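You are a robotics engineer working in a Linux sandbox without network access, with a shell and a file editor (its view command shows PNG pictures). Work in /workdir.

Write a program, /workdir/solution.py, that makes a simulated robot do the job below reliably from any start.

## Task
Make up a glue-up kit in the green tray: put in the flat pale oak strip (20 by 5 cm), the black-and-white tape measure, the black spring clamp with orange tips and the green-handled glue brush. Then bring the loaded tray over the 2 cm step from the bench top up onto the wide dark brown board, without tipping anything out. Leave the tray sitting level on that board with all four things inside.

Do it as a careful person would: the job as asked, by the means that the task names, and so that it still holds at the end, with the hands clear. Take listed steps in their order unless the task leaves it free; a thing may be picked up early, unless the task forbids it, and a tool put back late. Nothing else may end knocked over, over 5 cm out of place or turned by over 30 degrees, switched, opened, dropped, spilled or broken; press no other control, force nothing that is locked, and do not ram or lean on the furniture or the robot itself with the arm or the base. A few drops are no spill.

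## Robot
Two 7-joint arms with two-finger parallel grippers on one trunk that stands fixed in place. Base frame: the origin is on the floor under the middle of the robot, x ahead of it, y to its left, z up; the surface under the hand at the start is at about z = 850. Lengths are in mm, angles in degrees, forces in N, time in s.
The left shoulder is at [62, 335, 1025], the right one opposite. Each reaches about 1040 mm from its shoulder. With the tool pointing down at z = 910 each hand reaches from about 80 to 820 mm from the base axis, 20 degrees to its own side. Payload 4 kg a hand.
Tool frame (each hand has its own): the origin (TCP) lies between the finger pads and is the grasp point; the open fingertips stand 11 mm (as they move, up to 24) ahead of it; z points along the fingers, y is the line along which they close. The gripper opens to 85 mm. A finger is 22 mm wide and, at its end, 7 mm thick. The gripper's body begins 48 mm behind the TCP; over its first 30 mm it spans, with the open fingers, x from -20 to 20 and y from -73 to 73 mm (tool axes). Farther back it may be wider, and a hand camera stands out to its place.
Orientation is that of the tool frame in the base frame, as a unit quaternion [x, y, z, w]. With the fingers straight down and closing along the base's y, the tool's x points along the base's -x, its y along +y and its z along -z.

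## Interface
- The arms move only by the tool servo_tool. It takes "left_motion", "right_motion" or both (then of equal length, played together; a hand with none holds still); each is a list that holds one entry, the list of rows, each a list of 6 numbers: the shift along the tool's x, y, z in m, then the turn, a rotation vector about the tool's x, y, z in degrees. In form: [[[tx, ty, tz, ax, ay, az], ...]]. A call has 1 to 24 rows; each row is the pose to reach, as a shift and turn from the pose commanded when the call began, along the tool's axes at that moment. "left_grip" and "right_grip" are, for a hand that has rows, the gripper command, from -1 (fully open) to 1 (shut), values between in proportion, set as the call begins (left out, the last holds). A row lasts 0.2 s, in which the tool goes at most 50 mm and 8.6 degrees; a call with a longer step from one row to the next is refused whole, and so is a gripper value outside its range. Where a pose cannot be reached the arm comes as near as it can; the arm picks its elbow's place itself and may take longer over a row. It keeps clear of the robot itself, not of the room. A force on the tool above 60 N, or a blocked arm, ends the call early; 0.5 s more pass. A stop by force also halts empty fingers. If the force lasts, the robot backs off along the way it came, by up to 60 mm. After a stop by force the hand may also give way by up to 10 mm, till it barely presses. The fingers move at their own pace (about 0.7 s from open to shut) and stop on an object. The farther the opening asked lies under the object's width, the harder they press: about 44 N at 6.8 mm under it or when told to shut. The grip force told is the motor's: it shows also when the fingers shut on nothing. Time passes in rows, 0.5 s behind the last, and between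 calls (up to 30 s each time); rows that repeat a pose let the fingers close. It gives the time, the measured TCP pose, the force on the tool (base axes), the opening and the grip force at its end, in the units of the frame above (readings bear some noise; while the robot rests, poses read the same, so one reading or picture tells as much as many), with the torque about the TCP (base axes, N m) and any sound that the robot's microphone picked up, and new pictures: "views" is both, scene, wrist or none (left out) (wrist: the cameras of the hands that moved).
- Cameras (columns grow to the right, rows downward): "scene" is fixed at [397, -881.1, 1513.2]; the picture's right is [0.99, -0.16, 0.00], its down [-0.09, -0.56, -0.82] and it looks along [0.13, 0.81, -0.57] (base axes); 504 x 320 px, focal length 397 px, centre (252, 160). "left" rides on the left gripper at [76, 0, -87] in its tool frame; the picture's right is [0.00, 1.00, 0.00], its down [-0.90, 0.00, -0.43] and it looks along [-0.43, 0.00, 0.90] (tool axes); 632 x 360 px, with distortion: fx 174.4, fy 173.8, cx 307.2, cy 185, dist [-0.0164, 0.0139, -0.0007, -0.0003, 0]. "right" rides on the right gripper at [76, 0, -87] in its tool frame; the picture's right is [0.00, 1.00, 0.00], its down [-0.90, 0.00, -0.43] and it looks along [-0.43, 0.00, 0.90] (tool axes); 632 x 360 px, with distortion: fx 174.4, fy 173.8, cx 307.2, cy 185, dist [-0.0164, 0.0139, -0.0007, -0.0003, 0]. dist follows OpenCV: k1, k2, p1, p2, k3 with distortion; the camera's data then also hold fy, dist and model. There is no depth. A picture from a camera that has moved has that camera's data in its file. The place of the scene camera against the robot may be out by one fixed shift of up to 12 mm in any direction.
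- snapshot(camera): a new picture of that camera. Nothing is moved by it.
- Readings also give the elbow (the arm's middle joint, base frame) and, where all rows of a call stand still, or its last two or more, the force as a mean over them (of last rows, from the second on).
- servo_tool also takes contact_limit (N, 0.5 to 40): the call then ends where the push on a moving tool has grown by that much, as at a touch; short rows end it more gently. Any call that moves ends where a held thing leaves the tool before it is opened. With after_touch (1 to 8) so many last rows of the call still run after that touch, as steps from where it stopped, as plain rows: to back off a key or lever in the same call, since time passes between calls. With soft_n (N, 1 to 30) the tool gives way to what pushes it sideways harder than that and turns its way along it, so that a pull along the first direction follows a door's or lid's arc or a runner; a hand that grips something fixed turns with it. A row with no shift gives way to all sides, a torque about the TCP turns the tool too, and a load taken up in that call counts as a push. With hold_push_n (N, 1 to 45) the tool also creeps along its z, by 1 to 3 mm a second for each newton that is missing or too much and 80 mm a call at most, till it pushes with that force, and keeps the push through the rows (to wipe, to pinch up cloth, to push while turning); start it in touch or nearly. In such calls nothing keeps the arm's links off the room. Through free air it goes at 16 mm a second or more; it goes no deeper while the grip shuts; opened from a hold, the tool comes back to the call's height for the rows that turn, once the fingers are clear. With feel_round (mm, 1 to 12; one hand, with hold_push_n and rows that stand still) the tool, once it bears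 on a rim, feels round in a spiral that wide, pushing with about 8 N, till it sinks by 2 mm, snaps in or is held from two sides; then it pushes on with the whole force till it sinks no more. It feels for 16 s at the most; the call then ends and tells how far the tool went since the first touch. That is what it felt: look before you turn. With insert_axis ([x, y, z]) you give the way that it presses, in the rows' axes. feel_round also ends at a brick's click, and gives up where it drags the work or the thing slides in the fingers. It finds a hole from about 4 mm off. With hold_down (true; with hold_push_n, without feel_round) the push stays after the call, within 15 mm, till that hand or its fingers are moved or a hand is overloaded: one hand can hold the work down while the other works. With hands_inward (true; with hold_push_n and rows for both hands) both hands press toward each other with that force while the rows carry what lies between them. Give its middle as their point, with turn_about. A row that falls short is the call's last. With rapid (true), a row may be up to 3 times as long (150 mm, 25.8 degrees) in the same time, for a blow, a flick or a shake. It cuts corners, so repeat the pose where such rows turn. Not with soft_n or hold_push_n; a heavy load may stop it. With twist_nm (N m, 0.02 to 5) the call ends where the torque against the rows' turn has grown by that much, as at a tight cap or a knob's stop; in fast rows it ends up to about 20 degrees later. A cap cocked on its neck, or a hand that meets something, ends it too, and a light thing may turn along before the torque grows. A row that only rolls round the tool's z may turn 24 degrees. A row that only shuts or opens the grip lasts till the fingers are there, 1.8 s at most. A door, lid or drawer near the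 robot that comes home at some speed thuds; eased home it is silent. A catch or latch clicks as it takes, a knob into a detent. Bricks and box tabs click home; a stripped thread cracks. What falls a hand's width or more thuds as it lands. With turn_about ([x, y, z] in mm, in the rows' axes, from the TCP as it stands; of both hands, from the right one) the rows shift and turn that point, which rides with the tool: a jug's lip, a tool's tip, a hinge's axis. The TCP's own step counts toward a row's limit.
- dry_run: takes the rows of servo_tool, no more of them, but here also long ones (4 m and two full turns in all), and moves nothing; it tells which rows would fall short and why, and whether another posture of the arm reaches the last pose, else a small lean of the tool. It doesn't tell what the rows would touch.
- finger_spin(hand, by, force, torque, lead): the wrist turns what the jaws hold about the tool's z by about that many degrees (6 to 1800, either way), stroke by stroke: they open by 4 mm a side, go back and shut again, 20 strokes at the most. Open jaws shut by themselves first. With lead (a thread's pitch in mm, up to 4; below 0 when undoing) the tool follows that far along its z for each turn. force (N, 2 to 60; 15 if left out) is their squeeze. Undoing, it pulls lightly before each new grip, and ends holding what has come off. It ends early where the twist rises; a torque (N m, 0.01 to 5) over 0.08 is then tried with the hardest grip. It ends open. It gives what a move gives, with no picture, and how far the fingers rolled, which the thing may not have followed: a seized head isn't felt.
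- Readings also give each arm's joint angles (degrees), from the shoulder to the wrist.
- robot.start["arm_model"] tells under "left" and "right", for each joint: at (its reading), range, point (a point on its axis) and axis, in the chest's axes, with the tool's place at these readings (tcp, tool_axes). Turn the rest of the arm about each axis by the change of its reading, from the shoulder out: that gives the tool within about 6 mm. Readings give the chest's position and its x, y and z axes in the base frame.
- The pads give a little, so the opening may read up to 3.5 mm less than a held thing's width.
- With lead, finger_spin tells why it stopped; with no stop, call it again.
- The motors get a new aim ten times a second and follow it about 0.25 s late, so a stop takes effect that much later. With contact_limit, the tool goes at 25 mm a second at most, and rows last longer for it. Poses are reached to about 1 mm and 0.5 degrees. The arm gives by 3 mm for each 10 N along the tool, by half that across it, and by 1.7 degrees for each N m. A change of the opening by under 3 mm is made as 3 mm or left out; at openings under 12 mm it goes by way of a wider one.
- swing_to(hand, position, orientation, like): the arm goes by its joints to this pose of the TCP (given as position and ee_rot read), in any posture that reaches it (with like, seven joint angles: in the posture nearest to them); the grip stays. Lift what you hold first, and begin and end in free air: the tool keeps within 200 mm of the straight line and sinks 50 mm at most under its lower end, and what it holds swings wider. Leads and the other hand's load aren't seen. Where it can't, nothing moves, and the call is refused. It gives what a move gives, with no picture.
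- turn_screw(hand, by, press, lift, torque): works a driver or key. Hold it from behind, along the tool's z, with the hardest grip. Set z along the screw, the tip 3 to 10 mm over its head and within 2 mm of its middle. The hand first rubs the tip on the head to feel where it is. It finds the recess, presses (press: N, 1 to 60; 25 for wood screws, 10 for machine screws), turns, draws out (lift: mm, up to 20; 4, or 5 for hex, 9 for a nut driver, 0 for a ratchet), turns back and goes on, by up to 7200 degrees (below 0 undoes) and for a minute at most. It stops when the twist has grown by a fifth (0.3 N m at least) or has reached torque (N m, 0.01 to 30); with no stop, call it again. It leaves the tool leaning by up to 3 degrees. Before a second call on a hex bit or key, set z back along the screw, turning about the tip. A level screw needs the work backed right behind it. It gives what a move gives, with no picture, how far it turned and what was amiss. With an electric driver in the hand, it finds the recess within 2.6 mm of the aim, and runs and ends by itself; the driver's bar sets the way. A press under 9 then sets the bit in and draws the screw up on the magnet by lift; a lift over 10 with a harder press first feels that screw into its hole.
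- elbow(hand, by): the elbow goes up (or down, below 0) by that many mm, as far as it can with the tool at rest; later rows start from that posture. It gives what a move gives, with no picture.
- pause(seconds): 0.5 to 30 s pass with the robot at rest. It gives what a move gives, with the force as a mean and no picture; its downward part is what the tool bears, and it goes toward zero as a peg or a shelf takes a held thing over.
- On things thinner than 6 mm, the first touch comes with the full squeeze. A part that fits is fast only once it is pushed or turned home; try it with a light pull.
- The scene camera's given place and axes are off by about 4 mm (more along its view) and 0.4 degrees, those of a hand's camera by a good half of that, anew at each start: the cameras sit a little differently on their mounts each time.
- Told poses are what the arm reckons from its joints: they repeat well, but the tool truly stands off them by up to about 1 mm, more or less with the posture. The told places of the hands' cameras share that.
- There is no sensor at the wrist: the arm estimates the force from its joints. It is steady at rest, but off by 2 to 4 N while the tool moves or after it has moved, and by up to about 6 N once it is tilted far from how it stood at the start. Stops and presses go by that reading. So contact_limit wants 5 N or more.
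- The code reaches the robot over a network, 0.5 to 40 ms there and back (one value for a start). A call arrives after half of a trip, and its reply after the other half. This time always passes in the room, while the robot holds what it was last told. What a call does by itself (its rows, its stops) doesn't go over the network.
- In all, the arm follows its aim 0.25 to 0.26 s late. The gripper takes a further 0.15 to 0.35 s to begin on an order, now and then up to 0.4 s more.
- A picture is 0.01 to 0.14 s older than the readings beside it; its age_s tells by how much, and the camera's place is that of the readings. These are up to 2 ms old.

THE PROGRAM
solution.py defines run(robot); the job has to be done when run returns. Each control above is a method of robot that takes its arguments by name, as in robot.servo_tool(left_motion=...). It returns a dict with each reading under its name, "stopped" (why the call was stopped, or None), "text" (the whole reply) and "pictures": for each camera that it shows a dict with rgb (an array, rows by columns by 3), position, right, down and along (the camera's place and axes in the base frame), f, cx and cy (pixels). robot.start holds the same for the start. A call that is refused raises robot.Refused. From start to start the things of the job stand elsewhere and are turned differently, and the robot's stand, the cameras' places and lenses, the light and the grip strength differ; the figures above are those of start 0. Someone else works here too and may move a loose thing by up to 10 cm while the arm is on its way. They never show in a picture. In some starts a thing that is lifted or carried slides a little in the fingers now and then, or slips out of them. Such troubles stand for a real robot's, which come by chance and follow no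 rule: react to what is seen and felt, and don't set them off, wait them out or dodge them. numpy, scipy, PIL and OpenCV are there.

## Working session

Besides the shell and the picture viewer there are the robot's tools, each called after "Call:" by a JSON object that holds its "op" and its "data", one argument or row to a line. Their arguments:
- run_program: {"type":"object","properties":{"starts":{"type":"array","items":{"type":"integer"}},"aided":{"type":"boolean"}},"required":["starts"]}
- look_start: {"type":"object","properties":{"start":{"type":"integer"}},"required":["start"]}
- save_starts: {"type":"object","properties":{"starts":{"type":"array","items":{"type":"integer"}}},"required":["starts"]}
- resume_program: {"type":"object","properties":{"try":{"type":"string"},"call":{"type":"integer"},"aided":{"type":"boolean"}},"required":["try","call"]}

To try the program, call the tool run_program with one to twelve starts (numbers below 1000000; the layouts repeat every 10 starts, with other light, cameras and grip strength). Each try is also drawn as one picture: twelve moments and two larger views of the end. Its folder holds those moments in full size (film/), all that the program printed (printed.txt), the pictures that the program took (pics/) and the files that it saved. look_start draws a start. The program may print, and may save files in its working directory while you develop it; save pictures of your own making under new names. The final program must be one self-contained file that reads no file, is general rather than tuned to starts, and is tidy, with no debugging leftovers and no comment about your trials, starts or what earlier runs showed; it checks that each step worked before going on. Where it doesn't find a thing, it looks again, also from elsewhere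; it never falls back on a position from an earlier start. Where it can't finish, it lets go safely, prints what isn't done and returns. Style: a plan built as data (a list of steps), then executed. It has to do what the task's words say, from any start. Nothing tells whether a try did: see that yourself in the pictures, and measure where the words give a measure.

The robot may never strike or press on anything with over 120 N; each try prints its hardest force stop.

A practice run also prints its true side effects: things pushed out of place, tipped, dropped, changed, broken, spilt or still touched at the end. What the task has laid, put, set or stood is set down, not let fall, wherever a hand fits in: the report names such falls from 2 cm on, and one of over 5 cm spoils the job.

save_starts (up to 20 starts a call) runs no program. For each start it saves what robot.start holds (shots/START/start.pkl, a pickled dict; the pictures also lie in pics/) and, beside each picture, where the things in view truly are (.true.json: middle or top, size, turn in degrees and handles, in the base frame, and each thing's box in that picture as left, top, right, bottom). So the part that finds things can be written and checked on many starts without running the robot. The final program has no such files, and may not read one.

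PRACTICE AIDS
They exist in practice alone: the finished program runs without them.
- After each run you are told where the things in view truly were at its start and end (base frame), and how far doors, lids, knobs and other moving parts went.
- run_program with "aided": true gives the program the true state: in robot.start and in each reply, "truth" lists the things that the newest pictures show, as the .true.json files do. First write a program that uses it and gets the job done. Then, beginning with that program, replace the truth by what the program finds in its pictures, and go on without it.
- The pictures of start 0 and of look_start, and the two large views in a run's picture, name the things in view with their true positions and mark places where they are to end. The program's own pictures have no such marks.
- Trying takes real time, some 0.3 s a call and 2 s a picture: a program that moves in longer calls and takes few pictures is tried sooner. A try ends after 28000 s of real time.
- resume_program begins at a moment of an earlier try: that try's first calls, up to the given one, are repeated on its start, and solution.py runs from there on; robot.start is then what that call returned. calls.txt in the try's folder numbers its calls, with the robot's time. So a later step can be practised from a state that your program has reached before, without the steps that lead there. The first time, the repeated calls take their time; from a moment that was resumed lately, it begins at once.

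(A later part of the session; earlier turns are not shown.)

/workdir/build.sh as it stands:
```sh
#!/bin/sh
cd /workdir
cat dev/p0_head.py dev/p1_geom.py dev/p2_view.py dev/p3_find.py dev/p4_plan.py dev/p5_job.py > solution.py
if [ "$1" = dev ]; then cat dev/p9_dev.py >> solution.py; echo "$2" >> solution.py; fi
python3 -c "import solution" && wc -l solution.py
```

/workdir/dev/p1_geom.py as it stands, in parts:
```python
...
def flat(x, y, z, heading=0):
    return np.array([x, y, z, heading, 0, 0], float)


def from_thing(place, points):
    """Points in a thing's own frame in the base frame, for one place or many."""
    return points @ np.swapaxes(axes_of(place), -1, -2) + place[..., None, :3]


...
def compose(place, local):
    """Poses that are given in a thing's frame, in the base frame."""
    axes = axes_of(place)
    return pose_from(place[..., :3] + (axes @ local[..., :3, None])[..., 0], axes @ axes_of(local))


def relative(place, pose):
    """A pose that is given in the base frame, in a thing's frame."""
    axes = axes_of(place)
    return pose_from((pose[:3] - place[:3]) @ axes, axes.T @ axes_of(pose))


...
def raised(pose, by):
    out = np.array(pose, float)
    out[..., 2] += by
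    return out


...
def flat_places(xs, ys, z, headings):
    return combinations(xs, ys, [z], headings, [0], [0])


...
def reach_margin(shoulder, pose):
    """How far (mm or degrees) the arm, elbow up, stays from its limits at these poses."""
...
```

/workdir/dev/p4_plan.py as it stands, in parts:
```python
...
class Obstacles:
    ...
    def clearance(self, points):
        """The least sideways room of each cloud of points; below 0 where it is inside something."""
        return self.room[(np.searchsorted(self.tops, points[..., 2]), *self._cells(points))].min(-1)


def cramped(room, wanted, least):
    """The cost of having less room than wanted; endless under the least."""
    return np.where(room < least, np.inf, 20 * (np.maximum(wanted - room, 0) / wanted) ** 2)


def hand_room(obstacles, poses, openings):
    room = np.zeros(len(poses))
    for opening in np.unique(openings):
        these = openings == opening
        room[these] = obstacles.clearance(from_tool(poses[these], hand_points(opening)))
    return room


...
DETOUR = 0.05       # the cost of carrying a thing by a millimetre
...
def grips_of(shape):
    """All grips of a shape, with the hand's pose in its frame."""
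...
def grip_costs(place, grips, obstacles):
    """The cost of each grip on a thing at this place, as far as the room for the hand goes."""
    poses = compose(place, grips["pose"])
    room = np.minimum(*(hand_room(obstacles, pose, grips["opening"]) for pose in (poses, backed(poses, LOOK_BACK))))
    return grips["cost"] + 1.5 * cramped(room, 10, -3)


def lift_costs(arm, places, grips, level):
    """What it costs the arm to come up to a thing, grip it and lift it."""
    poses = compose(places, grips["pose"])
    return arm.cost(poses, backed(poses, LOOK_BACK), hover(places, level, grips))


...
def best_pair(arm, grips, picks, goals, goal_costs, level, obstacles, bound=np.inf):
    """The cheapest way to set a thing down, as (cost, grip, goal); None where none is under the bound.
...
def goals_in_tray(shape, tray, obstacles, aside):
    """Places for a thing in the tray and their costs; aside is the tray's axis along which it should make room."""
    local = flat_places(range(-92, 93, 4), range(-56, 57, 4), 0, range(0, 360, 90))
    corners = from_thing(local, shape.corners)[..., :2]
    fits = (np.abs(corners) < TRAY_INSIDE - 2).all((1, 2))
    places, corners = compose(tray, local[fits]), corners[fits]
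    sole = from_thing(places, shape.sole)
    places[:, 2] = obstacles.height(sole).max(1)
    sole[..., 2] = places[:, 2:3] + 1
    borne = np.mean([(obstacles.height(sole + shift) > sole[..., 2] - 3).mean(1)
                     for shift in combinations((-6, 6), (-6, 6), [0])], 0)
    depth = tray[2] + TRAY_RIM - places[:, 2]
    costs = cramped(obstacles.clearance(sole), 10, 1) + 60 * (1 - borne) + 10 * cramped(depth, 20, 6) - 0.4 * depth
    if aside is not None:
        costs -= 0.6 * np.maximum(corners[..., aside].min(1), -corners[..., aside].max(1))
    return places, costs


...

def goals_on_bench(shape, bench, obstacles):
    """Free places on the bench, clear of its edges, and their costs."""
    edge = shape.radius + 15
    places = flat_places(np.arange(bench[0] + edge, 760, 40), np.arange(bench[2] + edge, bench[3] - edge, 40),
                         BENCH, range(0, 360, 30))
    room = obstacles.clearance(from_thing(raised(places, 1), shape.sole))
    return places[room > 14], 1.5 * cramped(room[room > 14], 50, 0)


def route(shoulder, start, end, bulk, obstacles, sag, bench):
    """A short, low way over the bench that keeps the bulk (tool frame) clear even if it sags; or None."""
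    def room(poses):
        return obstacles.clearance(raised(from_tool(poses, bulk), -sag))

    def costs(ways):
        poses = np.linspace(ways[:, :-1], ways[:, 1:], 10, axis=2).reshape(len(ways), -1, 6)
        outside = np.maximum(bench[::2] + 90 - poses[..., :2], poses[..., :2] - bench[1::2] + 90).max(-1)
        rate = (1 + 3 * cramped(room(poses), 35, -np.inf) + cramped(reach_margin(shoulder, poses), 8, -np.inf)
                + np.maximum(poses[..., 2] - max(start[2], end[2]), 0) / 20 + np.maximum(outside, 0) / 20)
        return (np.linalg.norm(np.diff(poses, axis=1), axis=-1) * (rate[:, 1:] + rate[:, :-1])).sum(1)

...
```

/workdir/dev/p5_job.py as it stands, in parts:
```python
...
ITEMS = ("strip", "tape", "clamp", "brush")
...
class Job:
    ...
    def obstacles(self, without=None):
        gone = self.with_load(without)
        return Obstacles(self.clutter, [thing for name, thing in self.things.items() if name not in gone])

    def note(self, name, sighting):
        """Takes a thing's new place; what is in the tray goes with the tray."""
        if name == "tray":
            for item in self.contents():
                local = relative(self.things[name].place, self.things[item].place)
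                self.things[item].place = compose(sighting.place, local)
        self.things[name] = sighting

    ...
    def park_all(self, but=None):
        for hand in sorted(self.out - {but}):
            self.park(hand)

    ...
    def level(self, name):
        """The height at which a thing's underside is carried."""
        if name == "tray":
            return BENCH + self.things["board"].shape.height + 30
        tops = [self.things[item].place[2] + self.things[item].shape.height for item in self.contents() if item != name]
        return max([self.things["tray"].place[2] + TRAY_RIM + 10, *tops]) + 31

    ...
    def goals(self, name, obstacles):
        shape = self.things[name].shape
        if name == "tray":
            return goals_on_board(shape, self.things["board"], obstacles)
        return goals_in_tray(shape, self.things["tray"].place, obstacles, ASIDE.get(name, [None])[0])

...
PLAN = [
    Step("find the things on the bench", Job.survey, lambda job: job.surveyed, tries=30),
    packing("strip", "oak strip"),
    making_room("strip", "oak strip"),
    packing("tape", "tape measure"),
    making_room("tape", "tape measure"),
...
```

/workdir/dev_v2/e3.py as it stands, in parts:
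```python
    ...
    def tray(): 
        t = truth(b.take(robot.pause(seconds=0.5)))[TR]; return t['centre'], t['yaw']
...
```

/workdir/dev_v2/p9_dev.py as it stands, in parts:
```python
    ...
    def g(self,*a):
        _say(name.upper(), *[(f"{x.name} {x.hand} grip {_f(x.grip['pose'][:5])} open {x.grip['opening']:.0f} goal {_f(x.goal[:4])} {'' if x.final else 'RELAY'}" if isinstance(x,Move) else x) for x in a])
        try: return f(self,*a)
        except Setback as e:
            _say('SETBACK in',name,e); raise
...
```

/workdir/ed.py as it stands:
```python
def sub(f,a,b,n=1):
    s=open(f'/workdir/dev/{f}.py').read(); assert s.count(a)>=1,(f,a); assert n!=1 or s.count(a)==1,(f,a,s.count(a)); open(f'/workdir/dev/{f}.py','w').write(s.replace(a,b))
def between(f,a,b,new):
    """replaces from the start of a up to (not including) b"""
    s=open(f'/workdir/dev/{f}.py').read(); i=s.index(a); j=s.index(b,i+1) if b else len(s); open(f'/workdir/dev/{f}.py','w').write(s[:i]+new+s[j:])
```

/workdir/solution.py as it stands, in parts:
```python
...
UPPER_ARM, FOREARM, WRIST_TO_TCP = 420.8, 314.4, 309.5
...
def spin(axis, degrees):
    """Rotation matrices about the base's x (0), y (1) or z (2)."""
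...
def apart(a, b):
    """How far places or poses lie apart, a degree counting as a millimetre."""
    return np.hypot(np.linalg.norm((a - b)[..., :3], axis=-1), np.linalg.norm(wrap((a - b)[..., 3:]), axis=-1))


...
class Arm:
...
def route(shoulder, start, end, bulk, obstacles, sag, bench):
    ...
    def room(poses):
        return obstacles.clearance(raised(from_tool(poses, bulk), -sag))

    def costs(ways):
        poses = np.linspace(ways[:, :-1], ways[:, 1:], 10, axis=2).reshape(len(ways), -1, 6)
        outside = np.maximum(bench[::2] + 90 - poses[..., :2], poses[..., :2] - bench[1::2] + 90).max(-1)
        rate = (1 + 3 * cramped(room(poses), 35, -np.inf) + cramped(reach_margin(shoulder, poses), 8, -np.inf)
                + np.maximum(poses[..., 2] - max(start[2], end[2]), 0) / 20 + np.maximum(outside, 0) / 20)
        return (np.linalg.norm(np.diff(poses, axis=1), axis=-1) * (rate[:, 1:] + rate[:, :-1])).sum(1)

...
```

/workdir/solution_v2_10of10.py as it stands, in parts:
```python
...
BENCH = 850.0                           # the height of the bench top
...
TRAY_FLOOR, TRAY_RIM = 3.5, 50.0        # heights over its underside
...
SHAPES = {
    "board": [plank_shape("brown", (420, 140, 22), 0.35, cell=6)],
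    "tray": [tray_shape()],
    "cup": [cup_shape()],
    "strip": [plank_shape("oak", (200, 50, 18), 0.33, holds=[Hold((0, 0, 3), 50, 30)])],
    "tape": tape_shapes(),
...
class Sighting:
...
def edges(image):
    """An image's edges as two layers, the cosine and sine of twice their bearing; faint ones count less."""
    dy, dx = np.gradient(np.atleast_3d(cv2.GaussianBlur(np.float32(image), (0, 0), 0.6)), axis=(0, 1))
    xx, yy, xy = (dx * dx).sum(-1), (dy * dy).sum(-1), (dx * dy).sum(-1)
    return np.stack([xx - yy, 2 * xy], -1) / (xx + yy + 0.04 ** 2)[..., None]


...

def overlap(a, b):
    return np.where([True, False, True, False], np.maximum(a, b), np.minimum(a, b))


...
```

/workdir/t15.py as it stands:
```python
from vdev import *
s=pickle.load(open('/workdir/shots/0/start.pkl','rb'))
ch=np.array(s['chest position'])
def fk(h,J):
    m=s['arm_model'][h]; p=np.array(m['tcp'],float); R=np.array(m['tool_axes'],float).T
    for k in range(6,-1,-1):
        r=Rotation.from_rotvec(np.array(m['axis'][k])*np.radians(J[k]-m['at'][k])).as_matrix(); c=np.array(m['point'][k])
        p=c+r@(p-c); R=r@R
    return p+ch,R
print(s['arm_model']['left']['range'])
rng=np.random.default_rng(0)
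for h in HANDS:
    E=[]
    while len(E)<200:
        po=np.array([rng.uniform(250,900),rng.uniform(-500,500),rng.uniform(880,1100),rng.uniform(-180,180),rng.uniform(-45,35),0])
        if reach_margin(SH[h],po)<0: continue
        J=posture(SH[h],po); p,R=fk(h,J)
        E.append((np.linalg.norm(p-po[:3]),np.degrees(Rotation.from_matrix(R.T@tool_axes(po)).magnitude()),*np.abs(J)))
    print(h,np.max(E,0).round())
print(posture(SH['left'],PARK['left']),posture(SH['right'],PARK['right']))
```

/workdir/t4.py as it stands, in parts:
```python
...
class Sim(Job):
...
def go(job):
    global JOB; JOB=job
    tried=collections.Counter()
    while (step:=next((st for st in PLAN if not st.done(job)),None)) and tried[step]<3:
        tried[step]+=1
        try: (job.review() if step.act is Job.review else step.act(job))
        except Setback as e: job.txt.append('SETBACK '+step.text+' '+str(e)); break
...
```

```bash
cd /workdir && python3 -c "
import cv2,numpy as np
a=[cv2.resize(cv2.imread(f'runs/024_start209/pics/{n}.png'),(632,360)) for n in ('088_right','099_right','104_right','105_scene','133_scene','122_right')]
cv2.imwrite('v/a.png',np.vstack([np.hstack(a[:3]),np.hstack(a[3:])]))"; sed -n 86,102p runs/024_start209/calls.txt | tr '\n' ';'
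```

```text
86 172.6 s servo_tool;87 176.4 s servo_tool;88 176.4 s snapshot;89 176.5 s snapshot;90 177.4 s servo_tool;91 180.9 s servo_tool;92 181.9 s servo_tool;93 183.0 s servo_tool;94 184.8 s servo_tool;95 187.2 s servo_tool;96 187.9 s servo_tool;97 191.7 s servo_tool;98 192.7 s servo_tool;99 193.7 s servo_tool;100 195.2 s servo_tool;101 196.6 s servo_tool;102 198.0 s servo_tool;
```

View /workdir/v/a.png

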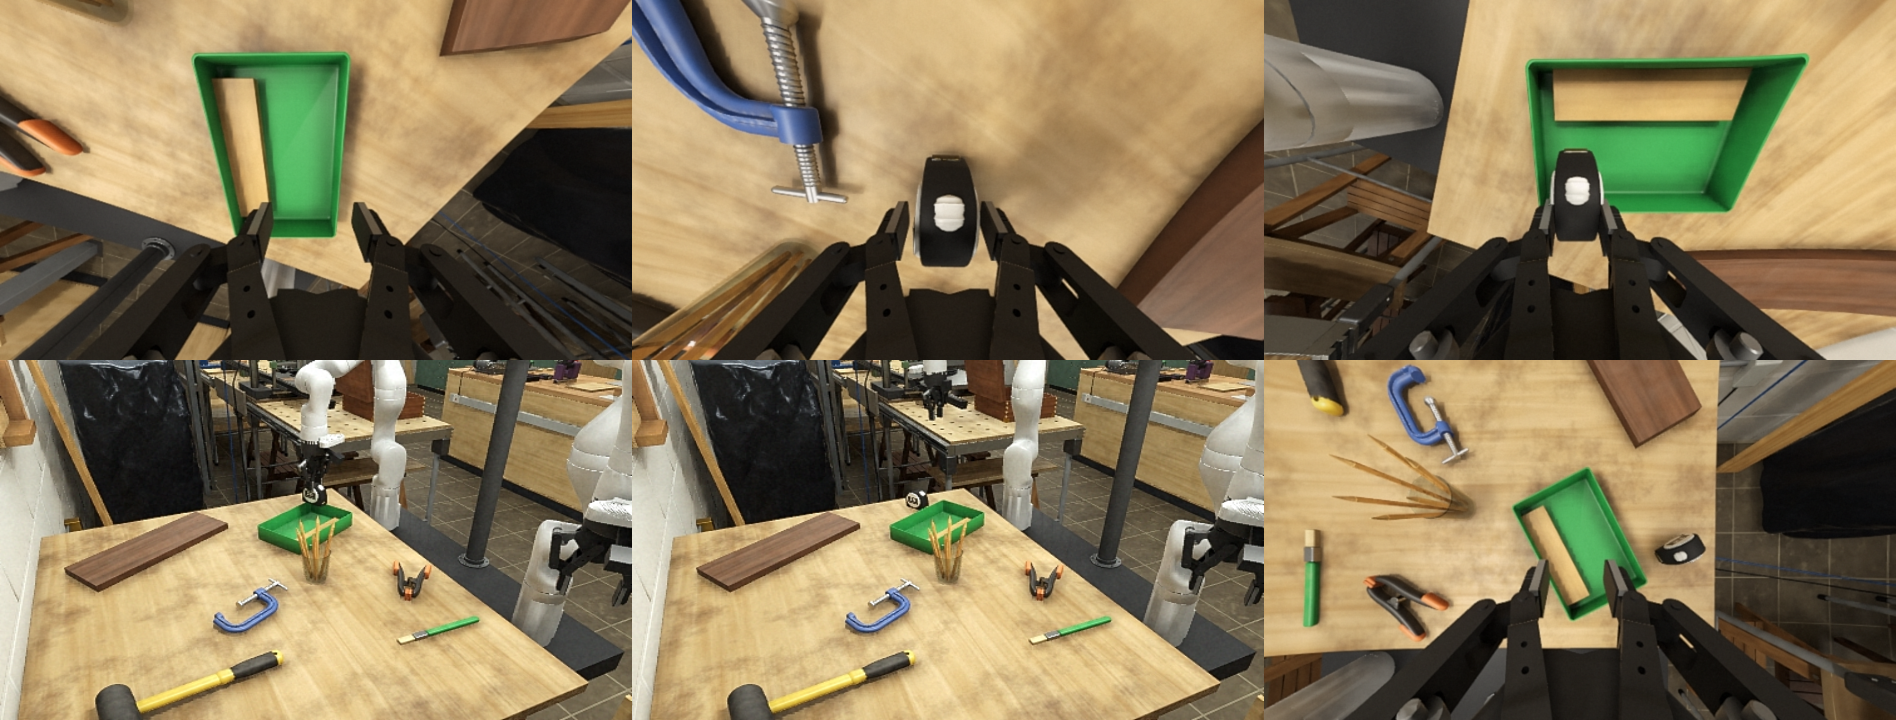

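```bash
cd /workdir && cat > dev/e13.py <<'EOF'
import sys; sys.path.insert(0,'/workdir')
from ed import *
sub('p4_plan','''    depth = tray[2] + TRAY_RIM - places[:, 2]
    costs = cramped(obstacles.clearance(sole), 10, 1) + 60 * (1 - borne) + 10 * cramped(depth, 20, 6) - 0.4 * depth
''','''    room, depth = obstacles.clearance(sole), tray[2] + TRAY_RIM - places[:, 2]
    costs = (cramped(room, 10, 1) + 0.2 * cramped(room, 20, 1) + 60 * (1 - borne)
             + 10 * cramped(depth, 20, 6) - 0.4 * depth)
''')
between('p4_plan','def goals_on_bench(','def route(','''def goals_on_bench(shape, bench, obstacles):
    """Free places on the bench, clear of its edges, and their costs."""
    edge = shape.radius + 15
    places = flat_places(np.arange(bench[0] + edge, 760, 40), np.arange(bench[2] + edge, bench[3] - edge, 40),
                         BENCH, range(0, 360, 30))
    sole = from_thing(raised(places, 1), shape.sole)
    costs = 1.5 * cramped(obstacles.clearance(sole), 50, 14) + 0.5 * cramped(inside(bench, sole).min(-1), 80, 0)
    return places[costs < np.inf], costs[costs < np.inf]


''')
sub('p4_plan','''        outside = np.maximum(bench[::2] + 90 - poses[..., :2], poses[..., :2] - bench[1::2] + 90).max(-1)
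''','')
sub('p4_plan','''+ np.maximum(outside, 0) / 20)''','''+ np.maximum(90 - inside(bench, poses), 0) / 20)''')
sub('p3_find','''def overlap(a, b):''','''def inside(area, points):
    """How far these points or poses lie inside the area's edges."""
    return np.minimum(points[..., :2] - area[::2], area[1::2] - points[..., :2]).min(-1)


def overlap(a, b):''')
EOF
python3 dev/e13.py && grep -n "inside" dev/p[1-5]*.py | cut -c1-110; cat > t17.py <<'EOF'
# offline: the loaded tray is shifted at random before it is carried; counts the stopovers
from t4 import *
import t4
rng=np.random.default_rng(int(sys.argv[1]))
for i in map(int,sys.argv[2:]):
    job=Sim(i); t4.JOB=job
    for st in PLAN[1:7]:
        if not st.done(job): st.act(job)
    saved=copy.deepcopy({n:s.place for n,s in job.things.items()})
    for k in range(5):
        for n in saved: job.things[n].place=saved[n].copy()
        job.txt=[]; job.park_all(); job.rig.notes=[]
        while True:
            a=rng.uniform(0,6.28); p=saved['tray']+flat(80*np.cos(a),80*np.sin(a),0,rng.uniform(-15,15))
            sole=from_thing(raised(p,1),SHAPES['tray'][0].sole)
            if job.obstacles('tray').clearance(sole)>8 and inside(job.bench,sole).min()>-10: break
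        job.note('tray',Sighting(SHAPES['tray'][0],p)); t0=time.time(); job.reviewed=False
        go(job); print(i,p[:4].round(),f'{time.time()-t0:.0f}s', *job.rig.notes); print('\n'.join('   '+t for t in job.txt),flush=True)
EOF
(python3 t17.py 1 2 3 > a.txt 2>&1 &  python3 t17.py 2 2 8 > b.txt 2>&1; wait); cat a.txt b.txt | cut -c1-150
```

```text
dev/p2_view.py:40:        inside = cv2.fillConvexPoly(np.zeros_like(self.clear), cv2.convexHull(pixels.astype(
dev/p2_view.py:41:        self.on_bench = self.clear * inside
dev/p3_find.py:186:            inside = np.max([footprint(c @ spin(2, -yaw), -half * cell, cell, (2 * half + 1
dev/p3_find.py:187:            ring = cv2.dilate(inside, disc(4)) - cv2.dilate(inside, disc(1))
dev/p3_find.py:188:            kernel = np.float32(inside / inside.sum() - 0.8 * ring / ring.sum())
dev/p3_find.py:191:            kernel = edges(inside / 8)
dev/p3_find.py:194:            score = score * np.minimum(cv2.matchTemplate(mark, np.float32(inside / inside.s
dev/p3_find.py:265:        inside = footprint(view.pixels(corners), 0, 1, view.clear.shape) * view.mask(colour
dev/p3_find.py:266:        total, weights = total + (inside * view.colour(colour)).sum(), weights + inside.sum
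dev/p3_find.py:298:def inside(area, points):
dev/p3_find.py:299:    """How far these points or poses lie inside the area's edges."""
dev/p4_plan.py:53:        """The least sideways room of each cloud of points; below 0 where it is inside somet
dev/p4_plan.py:200:    costs = 1.5 * cramped(obstacles.clearance(sole), 50, 14) + 0.5 * cramped(inside(bench, 
dev/p4_plan.py:212:                + np.maximum(poses[..., 2] - max(start[2], end[2]), 0) / 20 + np.maximum(90
2 [ 667. -285.  850.  162.] 6s
   tray  r g(1,-78,0,-45) o12 r4 m16/4 ->(0,10,22,156) r170/26 [room26 up4 turn83 4.9s]
2 [ 587. -273.  850.  146.] 9s move-2r[ 873. -125.  941.  249.  -45.][ 875. -126.  911.  245.  -45.] move-4r[ 875. -126.  911.  245.  -45.][ 875. -126
   tray  r g(0,-78,180,0) o12 r6 m32/29 ->RELAY(643,-252,850,150) r86/58 [room45 up0 turn4 0.0s]
   tray  r g(-9,-78,0,-45) o22 r2 m29/0 ->(-15,10,22,156) r166/26 [room26 up0 turn95 5.1s]
2 [ 579. -277.  850.  157.] 8s move-2r[ 873. -125.  941.  249.  -45.][ 875. -126.  911.  245.  -45.] move-4r[ 875. -126.  911.  245.  -45.][ 875. -126
   tray  r g(0,-78,180,0) o12 r4 m22/29 ->RELAY(643,-252,850,150) r86/58 [room41 up0 turn-7 0.0s]
   tray  r g(-9,-78,0,-45) o22 r2 m29/0 ->(-15,10,22,156) r166/26 [room26 up0 turn95 4.6s]
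2 [ 591. -272.  850.  147.] 9s move-2r[ 873. -125.  941.  249.  -45.][ 875. -126.  911.  245.  -45.] move-4r[ 875. -126.  911.  245.  -45.][ 875. -126
   tray  r g(0,-78,0,0) o12 r4 m47/39 ->RELAY(643,-252,850,150) r120/58 [room45 up0 turn3 0.0s]
   tray  r g(-9,-78,0,-45) o22 r2 m29/0 ->(-15,10,22,156) r166/26 [room26 up0 turn95 5.9s]
2 [ 671. -288.  850.  146.] 1s
   SETBACK bring the tray up onto the board a finger met something on the way to the tray
3 [ 553. -102.  850.  100.] 1s move-1r[826. -78. 943. 238. -25.][828. -80. 913. 236. -25.] move-5r[828. -80. 913. 236. -25.][828. -80. 943. 236. -25.]
   tray  r g(17,-78,0,-25) o12 r4 m25/2 ->(-75,10,22,156) r198/58 [room56 up0 turn136 0.0s]
3 [ 530. -258.  850.  101.] 1s
   tray  r g(12,-78,0,-45) o12 r4 m34/19 ->(0,0,22,164) r196/44 [room44 up0 turn143 0.0s] move-1r[ 607. -232.  941.  105.  -45.][848. -12. 941. 248. -
3 [ 450. -171.  850.  122.] 1s
   SETBACK bring the tray up onto the board a finger met something on the way to the tray
3 [ 608. -197.  850.  114.] 1s
   SETBACK bring the tray up onto the board a finger met something on the way to the tray
3 [ 453. -198.  850.  100.] 1s
   SETBACK bring the tray up onto the board a finger met something on the way to the tray
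2 [ 612. -268.  850.  142.] 6s move-2r[ 873. -125.  941.  249.  -45.][ 875. -126.  911.  245.  -45.] move-4r[ 875. -126.  911.  245.  -45.][ 875. -126
   tray  r g(-9,-78,0,-45) o22 r2 m34/0 ->(-15,10,22,156) r166/26 [room26 up0 turn103 4.8s]
2 [ 648. -274.  850.  135.] 1s
   SETBACK bring the tray up onto the board a finger met something on the way to the tray
2 [ 605. -268.  850.  153.] 9s move-2r[ 873. -125.  941.  249.  -45.][ 875. -126.  911.  245.  -45.] move-4r[ 875. -126.  911.  245.  -45.][ 875. -126
   tray  r g(0,-78,180,0) o12 r6 m26/29 ->RELAY(643,-252,850,150) r86/58 [room48 up0 turn-3 0.0s]
   tray  r g(-9,-78,0,-45) o22 r2 m29/0 ->(-15,10,22,156) r166/26 [room26 up0 turn95 5.0s]
2 [ 545. -315.  850.  153.] 1s
   SETBACK bring the tray up onto the board a finger met something on the way to the tray
2 [ 547. -310.  850.  152.] 1s
   SETBACK bring the tray up onto the board a finger met something on the way to the tray
8 [ 451. -162.  850.   97.] 1s move-2r[795. -90. 913. 252. -25.][795. -90. 943. 252. -25.]
   tray  r g(7,-78,0,-25) o12 r4 m38/6 ->(0,0,22,164) r198/106 [room17 up0 turn155 0.0s]
8 [311. -95. 850.  82.] 1s
   SETBACK bring the tray up onto the board a finger met something on the way to the tray
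8 [328. -80. 850.  92.] 1s
   SETBACK bring the tray up onto the board a finger met something on the way to the tray
8 [ 435. -196.  850.  100.] 1s
   tray  r g(9,-78,0,-35) o12 r4 m33/12 ->(0,0,22,172) r198/104 [room38 up0 turn160 0.0s]
8 [340. -73. 850. 104.] 6s move-3r[ 782. -201.  911. -248.  -45.][ 782. -201.  941. -248.  -45.]
   tray  r g(-12,-78,180,-45) o22 r3 m27/2 ->(-75,10,22,-156) r196/112 [room30 up8 turn-172 4.5s]
```

```bash
cd /workdir && sed -i 's/^def inside(area/def inset(area/' dev/p3_find.py && sed -i 's/inside(bench/inset(bench/' dev/p4_plan.py && sed -i 's/inside(job.bench/inset(job.bench/; s/job.txt=\[\]; job.park_all()/job.txt=[]; job.rig.goalz=0; job.park_all()/; s/, \*job.rig.notes); print/); print/' t17.py && (python3 t17.py 3 2 3 1 > a.txt 2>&1 &  python3 t17.py 4 2 8 7 > b.txt 2>&1; wait); cat a.txt b.txt | sed -E 's/ move.*//; s/\[room/[/; s/ turn/ t/' | tr -s ' ' | awk '/^[0-9]/{printf "\n%s", $0; next}{printf " |%s", $0}' | sed 's/ tray//g' | cut -c1-230
```

```text
2 [ 686. -307. 850. 141.] 1s | r g(1,-78,0,-45) o22 r6 m34/4 ->(0,10,22,156) r170/26 [26 up0 t104 0.0s]
2 [ 684. -303. 850. 146.] 7s | r g(1,-78,0,-45) o12 r4 m29/4 ->(0,10,22,156) r170/26 [26 up0 t99 5.9s]
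2 [ 556. -297. 850. 149.] 9s | r g(0,-78,180,0) o12 r4 m28/29 ->RELAY(643,-252,850,150) r86/58 [46 up0 t1 0.0s] | r g(-9,-78,0,-45) o22 r2 m29/0 ->(-15,10,22,156) r166/26 [26 up0 t95 5.3s]
2 [ 545. -314. 850. 151.] 6s | r g(1,-78,0,-45) o12 r4 m25/4 ->(0,10,22,156) r170/26 [26 up0 t94 4.6s]
2 [ 601. -269. 850. 153.] 8s | r g(0,-78,0,0) o12 r6 m47/39 ->RELAY(643,-252,850,150) r120/58 [46 up0 t-3 0.0s] | r g(-9,-78,0,-45) o22 r2 m29/0 ->(-15,10,22,156) r166/26 [26 up0 t95 4.5s]
3 [ 503. -254. 850. 101.] 1s | r g(12,-78,0,-45) o12 r4 m35/19 ->(0,0,22,164) r196/44 [44 up0 t143 0.0s]
3 [ 610. -177. 850. 121.] 1s | r g(12,-78,0,-45) o12 r4 m39/19 ->(0,0,22,164) r196/44 [44 up0 t122 0.0s]
3 [ 506. -102. 850. 102.] 1s | r g(9,-78,0,-35) o12 r4 m25/7 ->(-0,10,22,156) r198/46 [42 up0 t134 0.0s]
3 [ 592. -229. 850. 110.] 1s | r g(12,-78,0,-45) o12 r4 m35/19 ->(0,0,22,164) r196/44 [44 up0 t134 0.0s]
3 [ 451. -164. 850. 115.] 6s | r g(1,-78,0,-45) o12 r4 m33/13 ->(0,0,22,164) r192/44 [44 up0 t128 4.6s]
1 [ 656. -194. 850. 101.] 3s | l g(22,-78,0,-45) o12 r4 m41/13 ->RELAY(608,-167,850,120) r65/71 [103 up0 t19 0.0s] | r g(20,-78,0,-35) o12 r4 m39/22 ->(0,0,22,164) r198/120 [110 up0 t139 0.0s]
1 [ 521. -153. 850. 82.] 1s | r g(28,-78,0,-25) o12 r4 m25/14 ->(0,10,22,164) r198/128 [96 up0 t177 0.0s]
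1 [ 534. -277. 850. 108.] 5s | r g(22,-78,0,-45) o12 r4 m39/10 ->(0,0,22,172) r198/133 [44 up0 t159 4.5s]
1 [ 599. -132. 850. 99.] 6s | r g(-1,-78,180,-45) o12 r2 m35/11 ->(-75,10,22,-156) r198/96 [66 up2 t-160 4.6s]
1 [ 553. -133. 850. 102.] 1s | r g(20,-78,0,-35) o12 r4 m24/22 ->(0,0,22,164) r198/120 [94 up0 t157 0.0s]
2 [ 545. -314. 850. 157.] 7s | r g(1,-78,0,-45) o12 r4 m22/4 ->(0,10,22,156) r170/26 [26 up0 t88 5.9s]
2 [ 653. -276. 850. 152.] 7s | r g(1,-78,0,-45) o12 r4 m26/4 ->(0,10,22,156) r170/26 [26 up2 t93 5.3s]
2 [ 538. -347. 850. 162.] 6s | r g(1,-78,0,-45) o12 r4 m16/4 ->(0,10,22,156) r170/26 [24 up0 t83 4.9s]
2 [ 571. -283. 850. 140.] 8s | r g(0,-78,180,0) o12 r6 m37/29 ->RELAY(643,-252,850,150) r86/58 [44 up0 t10 0.0s] | r g(-9,-78,0,-45) o22 r2 m29/0 ->(-15,10,22,156) r166/26 [26 up0 t95 5.0s]
2 [ 609. -268. 850. 161.] 9s | r g(0,-78,180,0) o12 r4 m18/29 ->RELAY(643,-252,850,150) r86/58 [48 up0 t-11 0.0s] | r g(-9,-78,0,-45) o22 r2 m29/0 ->(-15,10,22,156) r166/26 [26 up0 t95 5.5s]
8 [ 293. -141. 850. 97.] 7s | r g(9,-78,0,-35) o12 r4 m17/12 ->(0,0,22,172) r198/104 [36 up0 t163 6.0s]
8 [ 294. -133. 850. 83.] 6s | r g(9,-78,0,-35) o12 r4 m12/12 ->(0,0,22,172) r198/104 [32 up0 t177 4.7s]
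8 [ 344. -220. 850. 100.] 1s | r g(9,-78,0,-35) o12 r4 m24/12 ->(0,0,22,172) r198/104 [50 up0 t161 0.0s]
8 [ 432. -199. 850. 88.] 1s | r g(9,-78,0,-35) o12 r6 m28/12 ->(0,0,22,172) r198/104 [55 up0 t172 0.0s]
8 [ 367. -225. 850. 78.] 1s | r g(9,-78,0,-35) o12 r4 m19/12 ->(0,0,22,172) r198/104 [71 up0 t182 0.0s]
7 [ 519. -317. 850. 99.] 1s | r g(-1,78,0,-35) o12 r3 m30/12 ->(0,0,22,8) r198/128 [128 up0 t21 0.0s]
7 [ 393. -219. 850. 93.] 1s | r g(-1,78,0,-35) o12 r4 m13/12 ->(0,0,22,8) r198/128 [84 up0 t27 0.0s]
7 [ 529. -290. 850. 96.] 1s | r g(-1,78,0,-35) o12 r4 m29/12 ->(0,0,22,8) r198/128 [128 up0 t24 0.0s]
7 [ 370. -275. 850. 111.] 1s | r g(-1,78,0,-35) o12 r4 m13/12 ->(0,0,22,8) r198/128 [114 up0 t8 0.0s]
7 [ 516. -322. 850. 95.] 1s | r g(-12,78,0,-35) o12 r6 m29/10 ->(0,0,22,8) r198/128 [128 up0 t25 0.0s]
```

```bash
cd /workdir && cat > t18.py <<'EOF'
from t4 import *
import t4
job=Sim(2); t4.JOB=job
for st in PLAN[1:7]:
    if not st.done(job): st.act(job)
print({n:relative(job.things['tray'].place,job.things[n].place)[:4].round() for n in ITEMS})
for p in (flat(643,-252,850,150),flat(686,-307,850,141)):
    job.note('tray',Sighting(SHAPES['tray'][0],p)); g=grips_of(SHAPES['tray'][0]); O=job.obstacles('tray'); goals=job.goals('tray',O); lv=job.level('tray')
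    arm=job.arm('right'); gc=grip_costs(p,g,job.obstacles()); lc=lift_costs(arm,p,g,lv); rows=[]
    for k in range(len(g)):
        b=best_pair(arm,g[[k]],np.zeros(1),*goals,lv,O)
        if b: 
            po=compose(p,g['pose'][k])
            rows.append((b[0]+gc[k]+lc[k],f"{g['pose'][k][:5].round()} o{g['opening'][k]} grip {gc[k]:.0f} room {hand_room(job.obstacles(),po[None],g['opening'][[k]])} lift {lc[k]:.0f} goal {b[0]:.0f} {relative(job.things['board'].place,b[2])[:4].round()} m{reach_margin(arm.shoulder,compose(b[2],g['pose'][k])):.0f}"))
    print(p); print('\n'.join(r[1] for r in sorted(rows)[:7]))
EOF
python3 t18.py
```

```text
{'strip': array([  0.,  51.,   4., 180.]), 'tape': array([ 76., -24.,   4.,  90.]), 'clamp': array([-32., -24.,   4.,  -0.]), 'brush': array([-0., 44., 22., -0.])}
[ 643. -252.  850.  150.    0.    0.]
[  1. -78.  39.   0. -45.] o15.0 grip 66 room [4.39379978] lift 0 goal 36 [  0.  10.  22. 156.] m4
[  1. -78.  39.   0. -45.] o25.0 grip 66 room [4.] lift 0 goal 36 [  0.  10.  22. 156.] m4
[  1. -78.  45.   0. -45.] o15.0 grip 78 room [4.39379978] lift 0 goal 37 [  0.  10.  22. 156.] m4
[  1. -78.  45.   0. -45.] o25.0 grip 78 room [7.19379997] lift 0 goal 37 [  0.  10.  22. 156.] m4
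[ -9. -78.  39.   0. -45.] o15.0 grip 72 room [-2.] lift 0 goal 46 [-15.  10.  22. 156.] m0
[ -9. -78.  39.   0. -45.] o25.0 grip 72 room [-2.] lift 0 goal 46 [-15.  10.  22. 156.] m0
[  9.  78.  39. 180. -45.] o15.0 grip inf room [-22.78759766] lift inf goal 46 [-15.  10.  22. -24.] m0
[ 686. -307.  850.  141.    0.    0.]
[  1. -78.  39.   0. -45.] o15.0 grip 32 room [4.39379978] lift 0 goal 36 [  0.  10.  22. 156.] m4
[  1. -78.  39.   0. -45.] o25.0 grip 38 room [2.79999995] lift 0 goal 36 [  0.  10.  22. 156.] m4
[  1. -78.  45.   0. -45.] o25.0 grip 40 room [5.5999999] lift 0 goal 37 [  0.  10.  22. 156.] m4
[  1. -78.  45.   0. -45.] o15.0 grip 44 room [4.39379978] lift 0 goal 37 [  0.  10.  22. 156.] m4
[ 12. -78.  39.   0. -45.] o15.0 grip 59 room [-2.] lift 0 goal 32 [  0.  10.  22. 156.] m9
[ 12. -78.  39.   0. -45.] o25.0 grip 59 room [-2.] lift 0 goal 32 [  0.  10.  22. 156.] m9
[ 12. -78.  45.   0. -45.] o15.0 grip 71 room [-2.] lift 0 goal 33 [  0.  10.  22. 156.] m8
```

```bash
cd /workdir && ./build.sh && awk 'length>120{print FNR": "$0}' solution.py; ./build.sh dev
```

```text
1520 solution.py
186:     upper, lower = (math.degrees(math.atan2(x, z)) for x, _, z in [line - FOREARM * forearm, forearm] @ spin(2, bearing))
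842:             costs = np.minimum(costs, best[0] + lift_costs(arm, places, grips[k], level) + DETOUR * apart(places, best[2]))
892:                 + np.maximum(poses[..., 2] - max(start[2], end[2]), 0) / 20 + np.maximum(90 - inset(bench, poses), 0) / 20)
1607 solution.py
```

```bash
cd /workdir && cat > dev/e14.py <<'EOF'
import sys; sys.path.insert(0,'/workdir')
from ed import *
sub('p1_geom','''    upper, lower = (math.degrees(math.atan2(x, z)) for x, _, z in [line - FOREARM * forearm, forearm] @ spin(2, bearing))
''','''    links = [line - FOREARM * forearm, forearm] @ spin(2, bearing)
    upper, lower = np.degrees(np.arctan2(links[:, 0], links[:, 2])).tolist()
''')
sub('p4_plan','''            costs = np.minimum(costs, best[0] + lift_costs(arm, places, grips[k], level) + DETOUR * apart(places, best[2]))
''','''            cost, grip, goal = best
            costs = np.minimum(costs, cost + lift_costs(arm, places, grip, level) + DETOUR * apart(places, goal))
''')
sub('p4_plan','''        rate = (1 + 3 * cramped(room(poses), 35, -np.inf) + cramped(reach_margin(shoulder, poses), 8, -np.inf)
                + np.maximum(poses[..., 2] - max(start[2], end[2]), 0) / 20 + np.maximum(90 - inset(bench, poses), 0) / 20)
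''','''        high, outside = poses[..., 2] - max(start[2], end[2]), 90 - inset(bench, poses)
        rate = (1 + 3 * cramped(room(poses), 35, -np.inf) + cramped(reach_margin(shoulder, poses), 8, -np.inf)
                + (np.maximum(high, 0) + np.maximum(outside, 0)) / 20)
''')
EOF
python3 dev/e14.py && ./build.sh && awk 'length>120{print FNR": "$0}' solution.py; python3 t15.py | tail -3; python3 t17.py 4 2 | tail -3 | cut -c1-120; ./build.sh dev
```

```text
1523 solution.py
left [  1.   0.  66.  74.   0. 138. 110. 113. 165.]
right [  2.   0.  67.  67.   0. 137.  63. 114. 166.]
[-43.78112476486871, 2.4612878219713403, 0, 88.61613262342797, 0.0, 88.9225795546007, 3.781124764868707] [-55.30484646876604, 0.25745169121636163, 0, 90.88995324613745, -0.0, 88.85259506264616, 0.3048464687660726]
2 [ 609. -268.  850.  161.] 9s
   tray  r g(0,-78,180,0) o12 r4 m18/29 ->RELAY(643,-252,850,150) r86/58 [room48 up0 turn-11 0.0s]
   tray  r g(-9,-78,0,-45) o22 r2 m29/0 ->(-15,10,22,156) r166/26 [room26 up0 turn95 5.0s]
1610 solution.py
```

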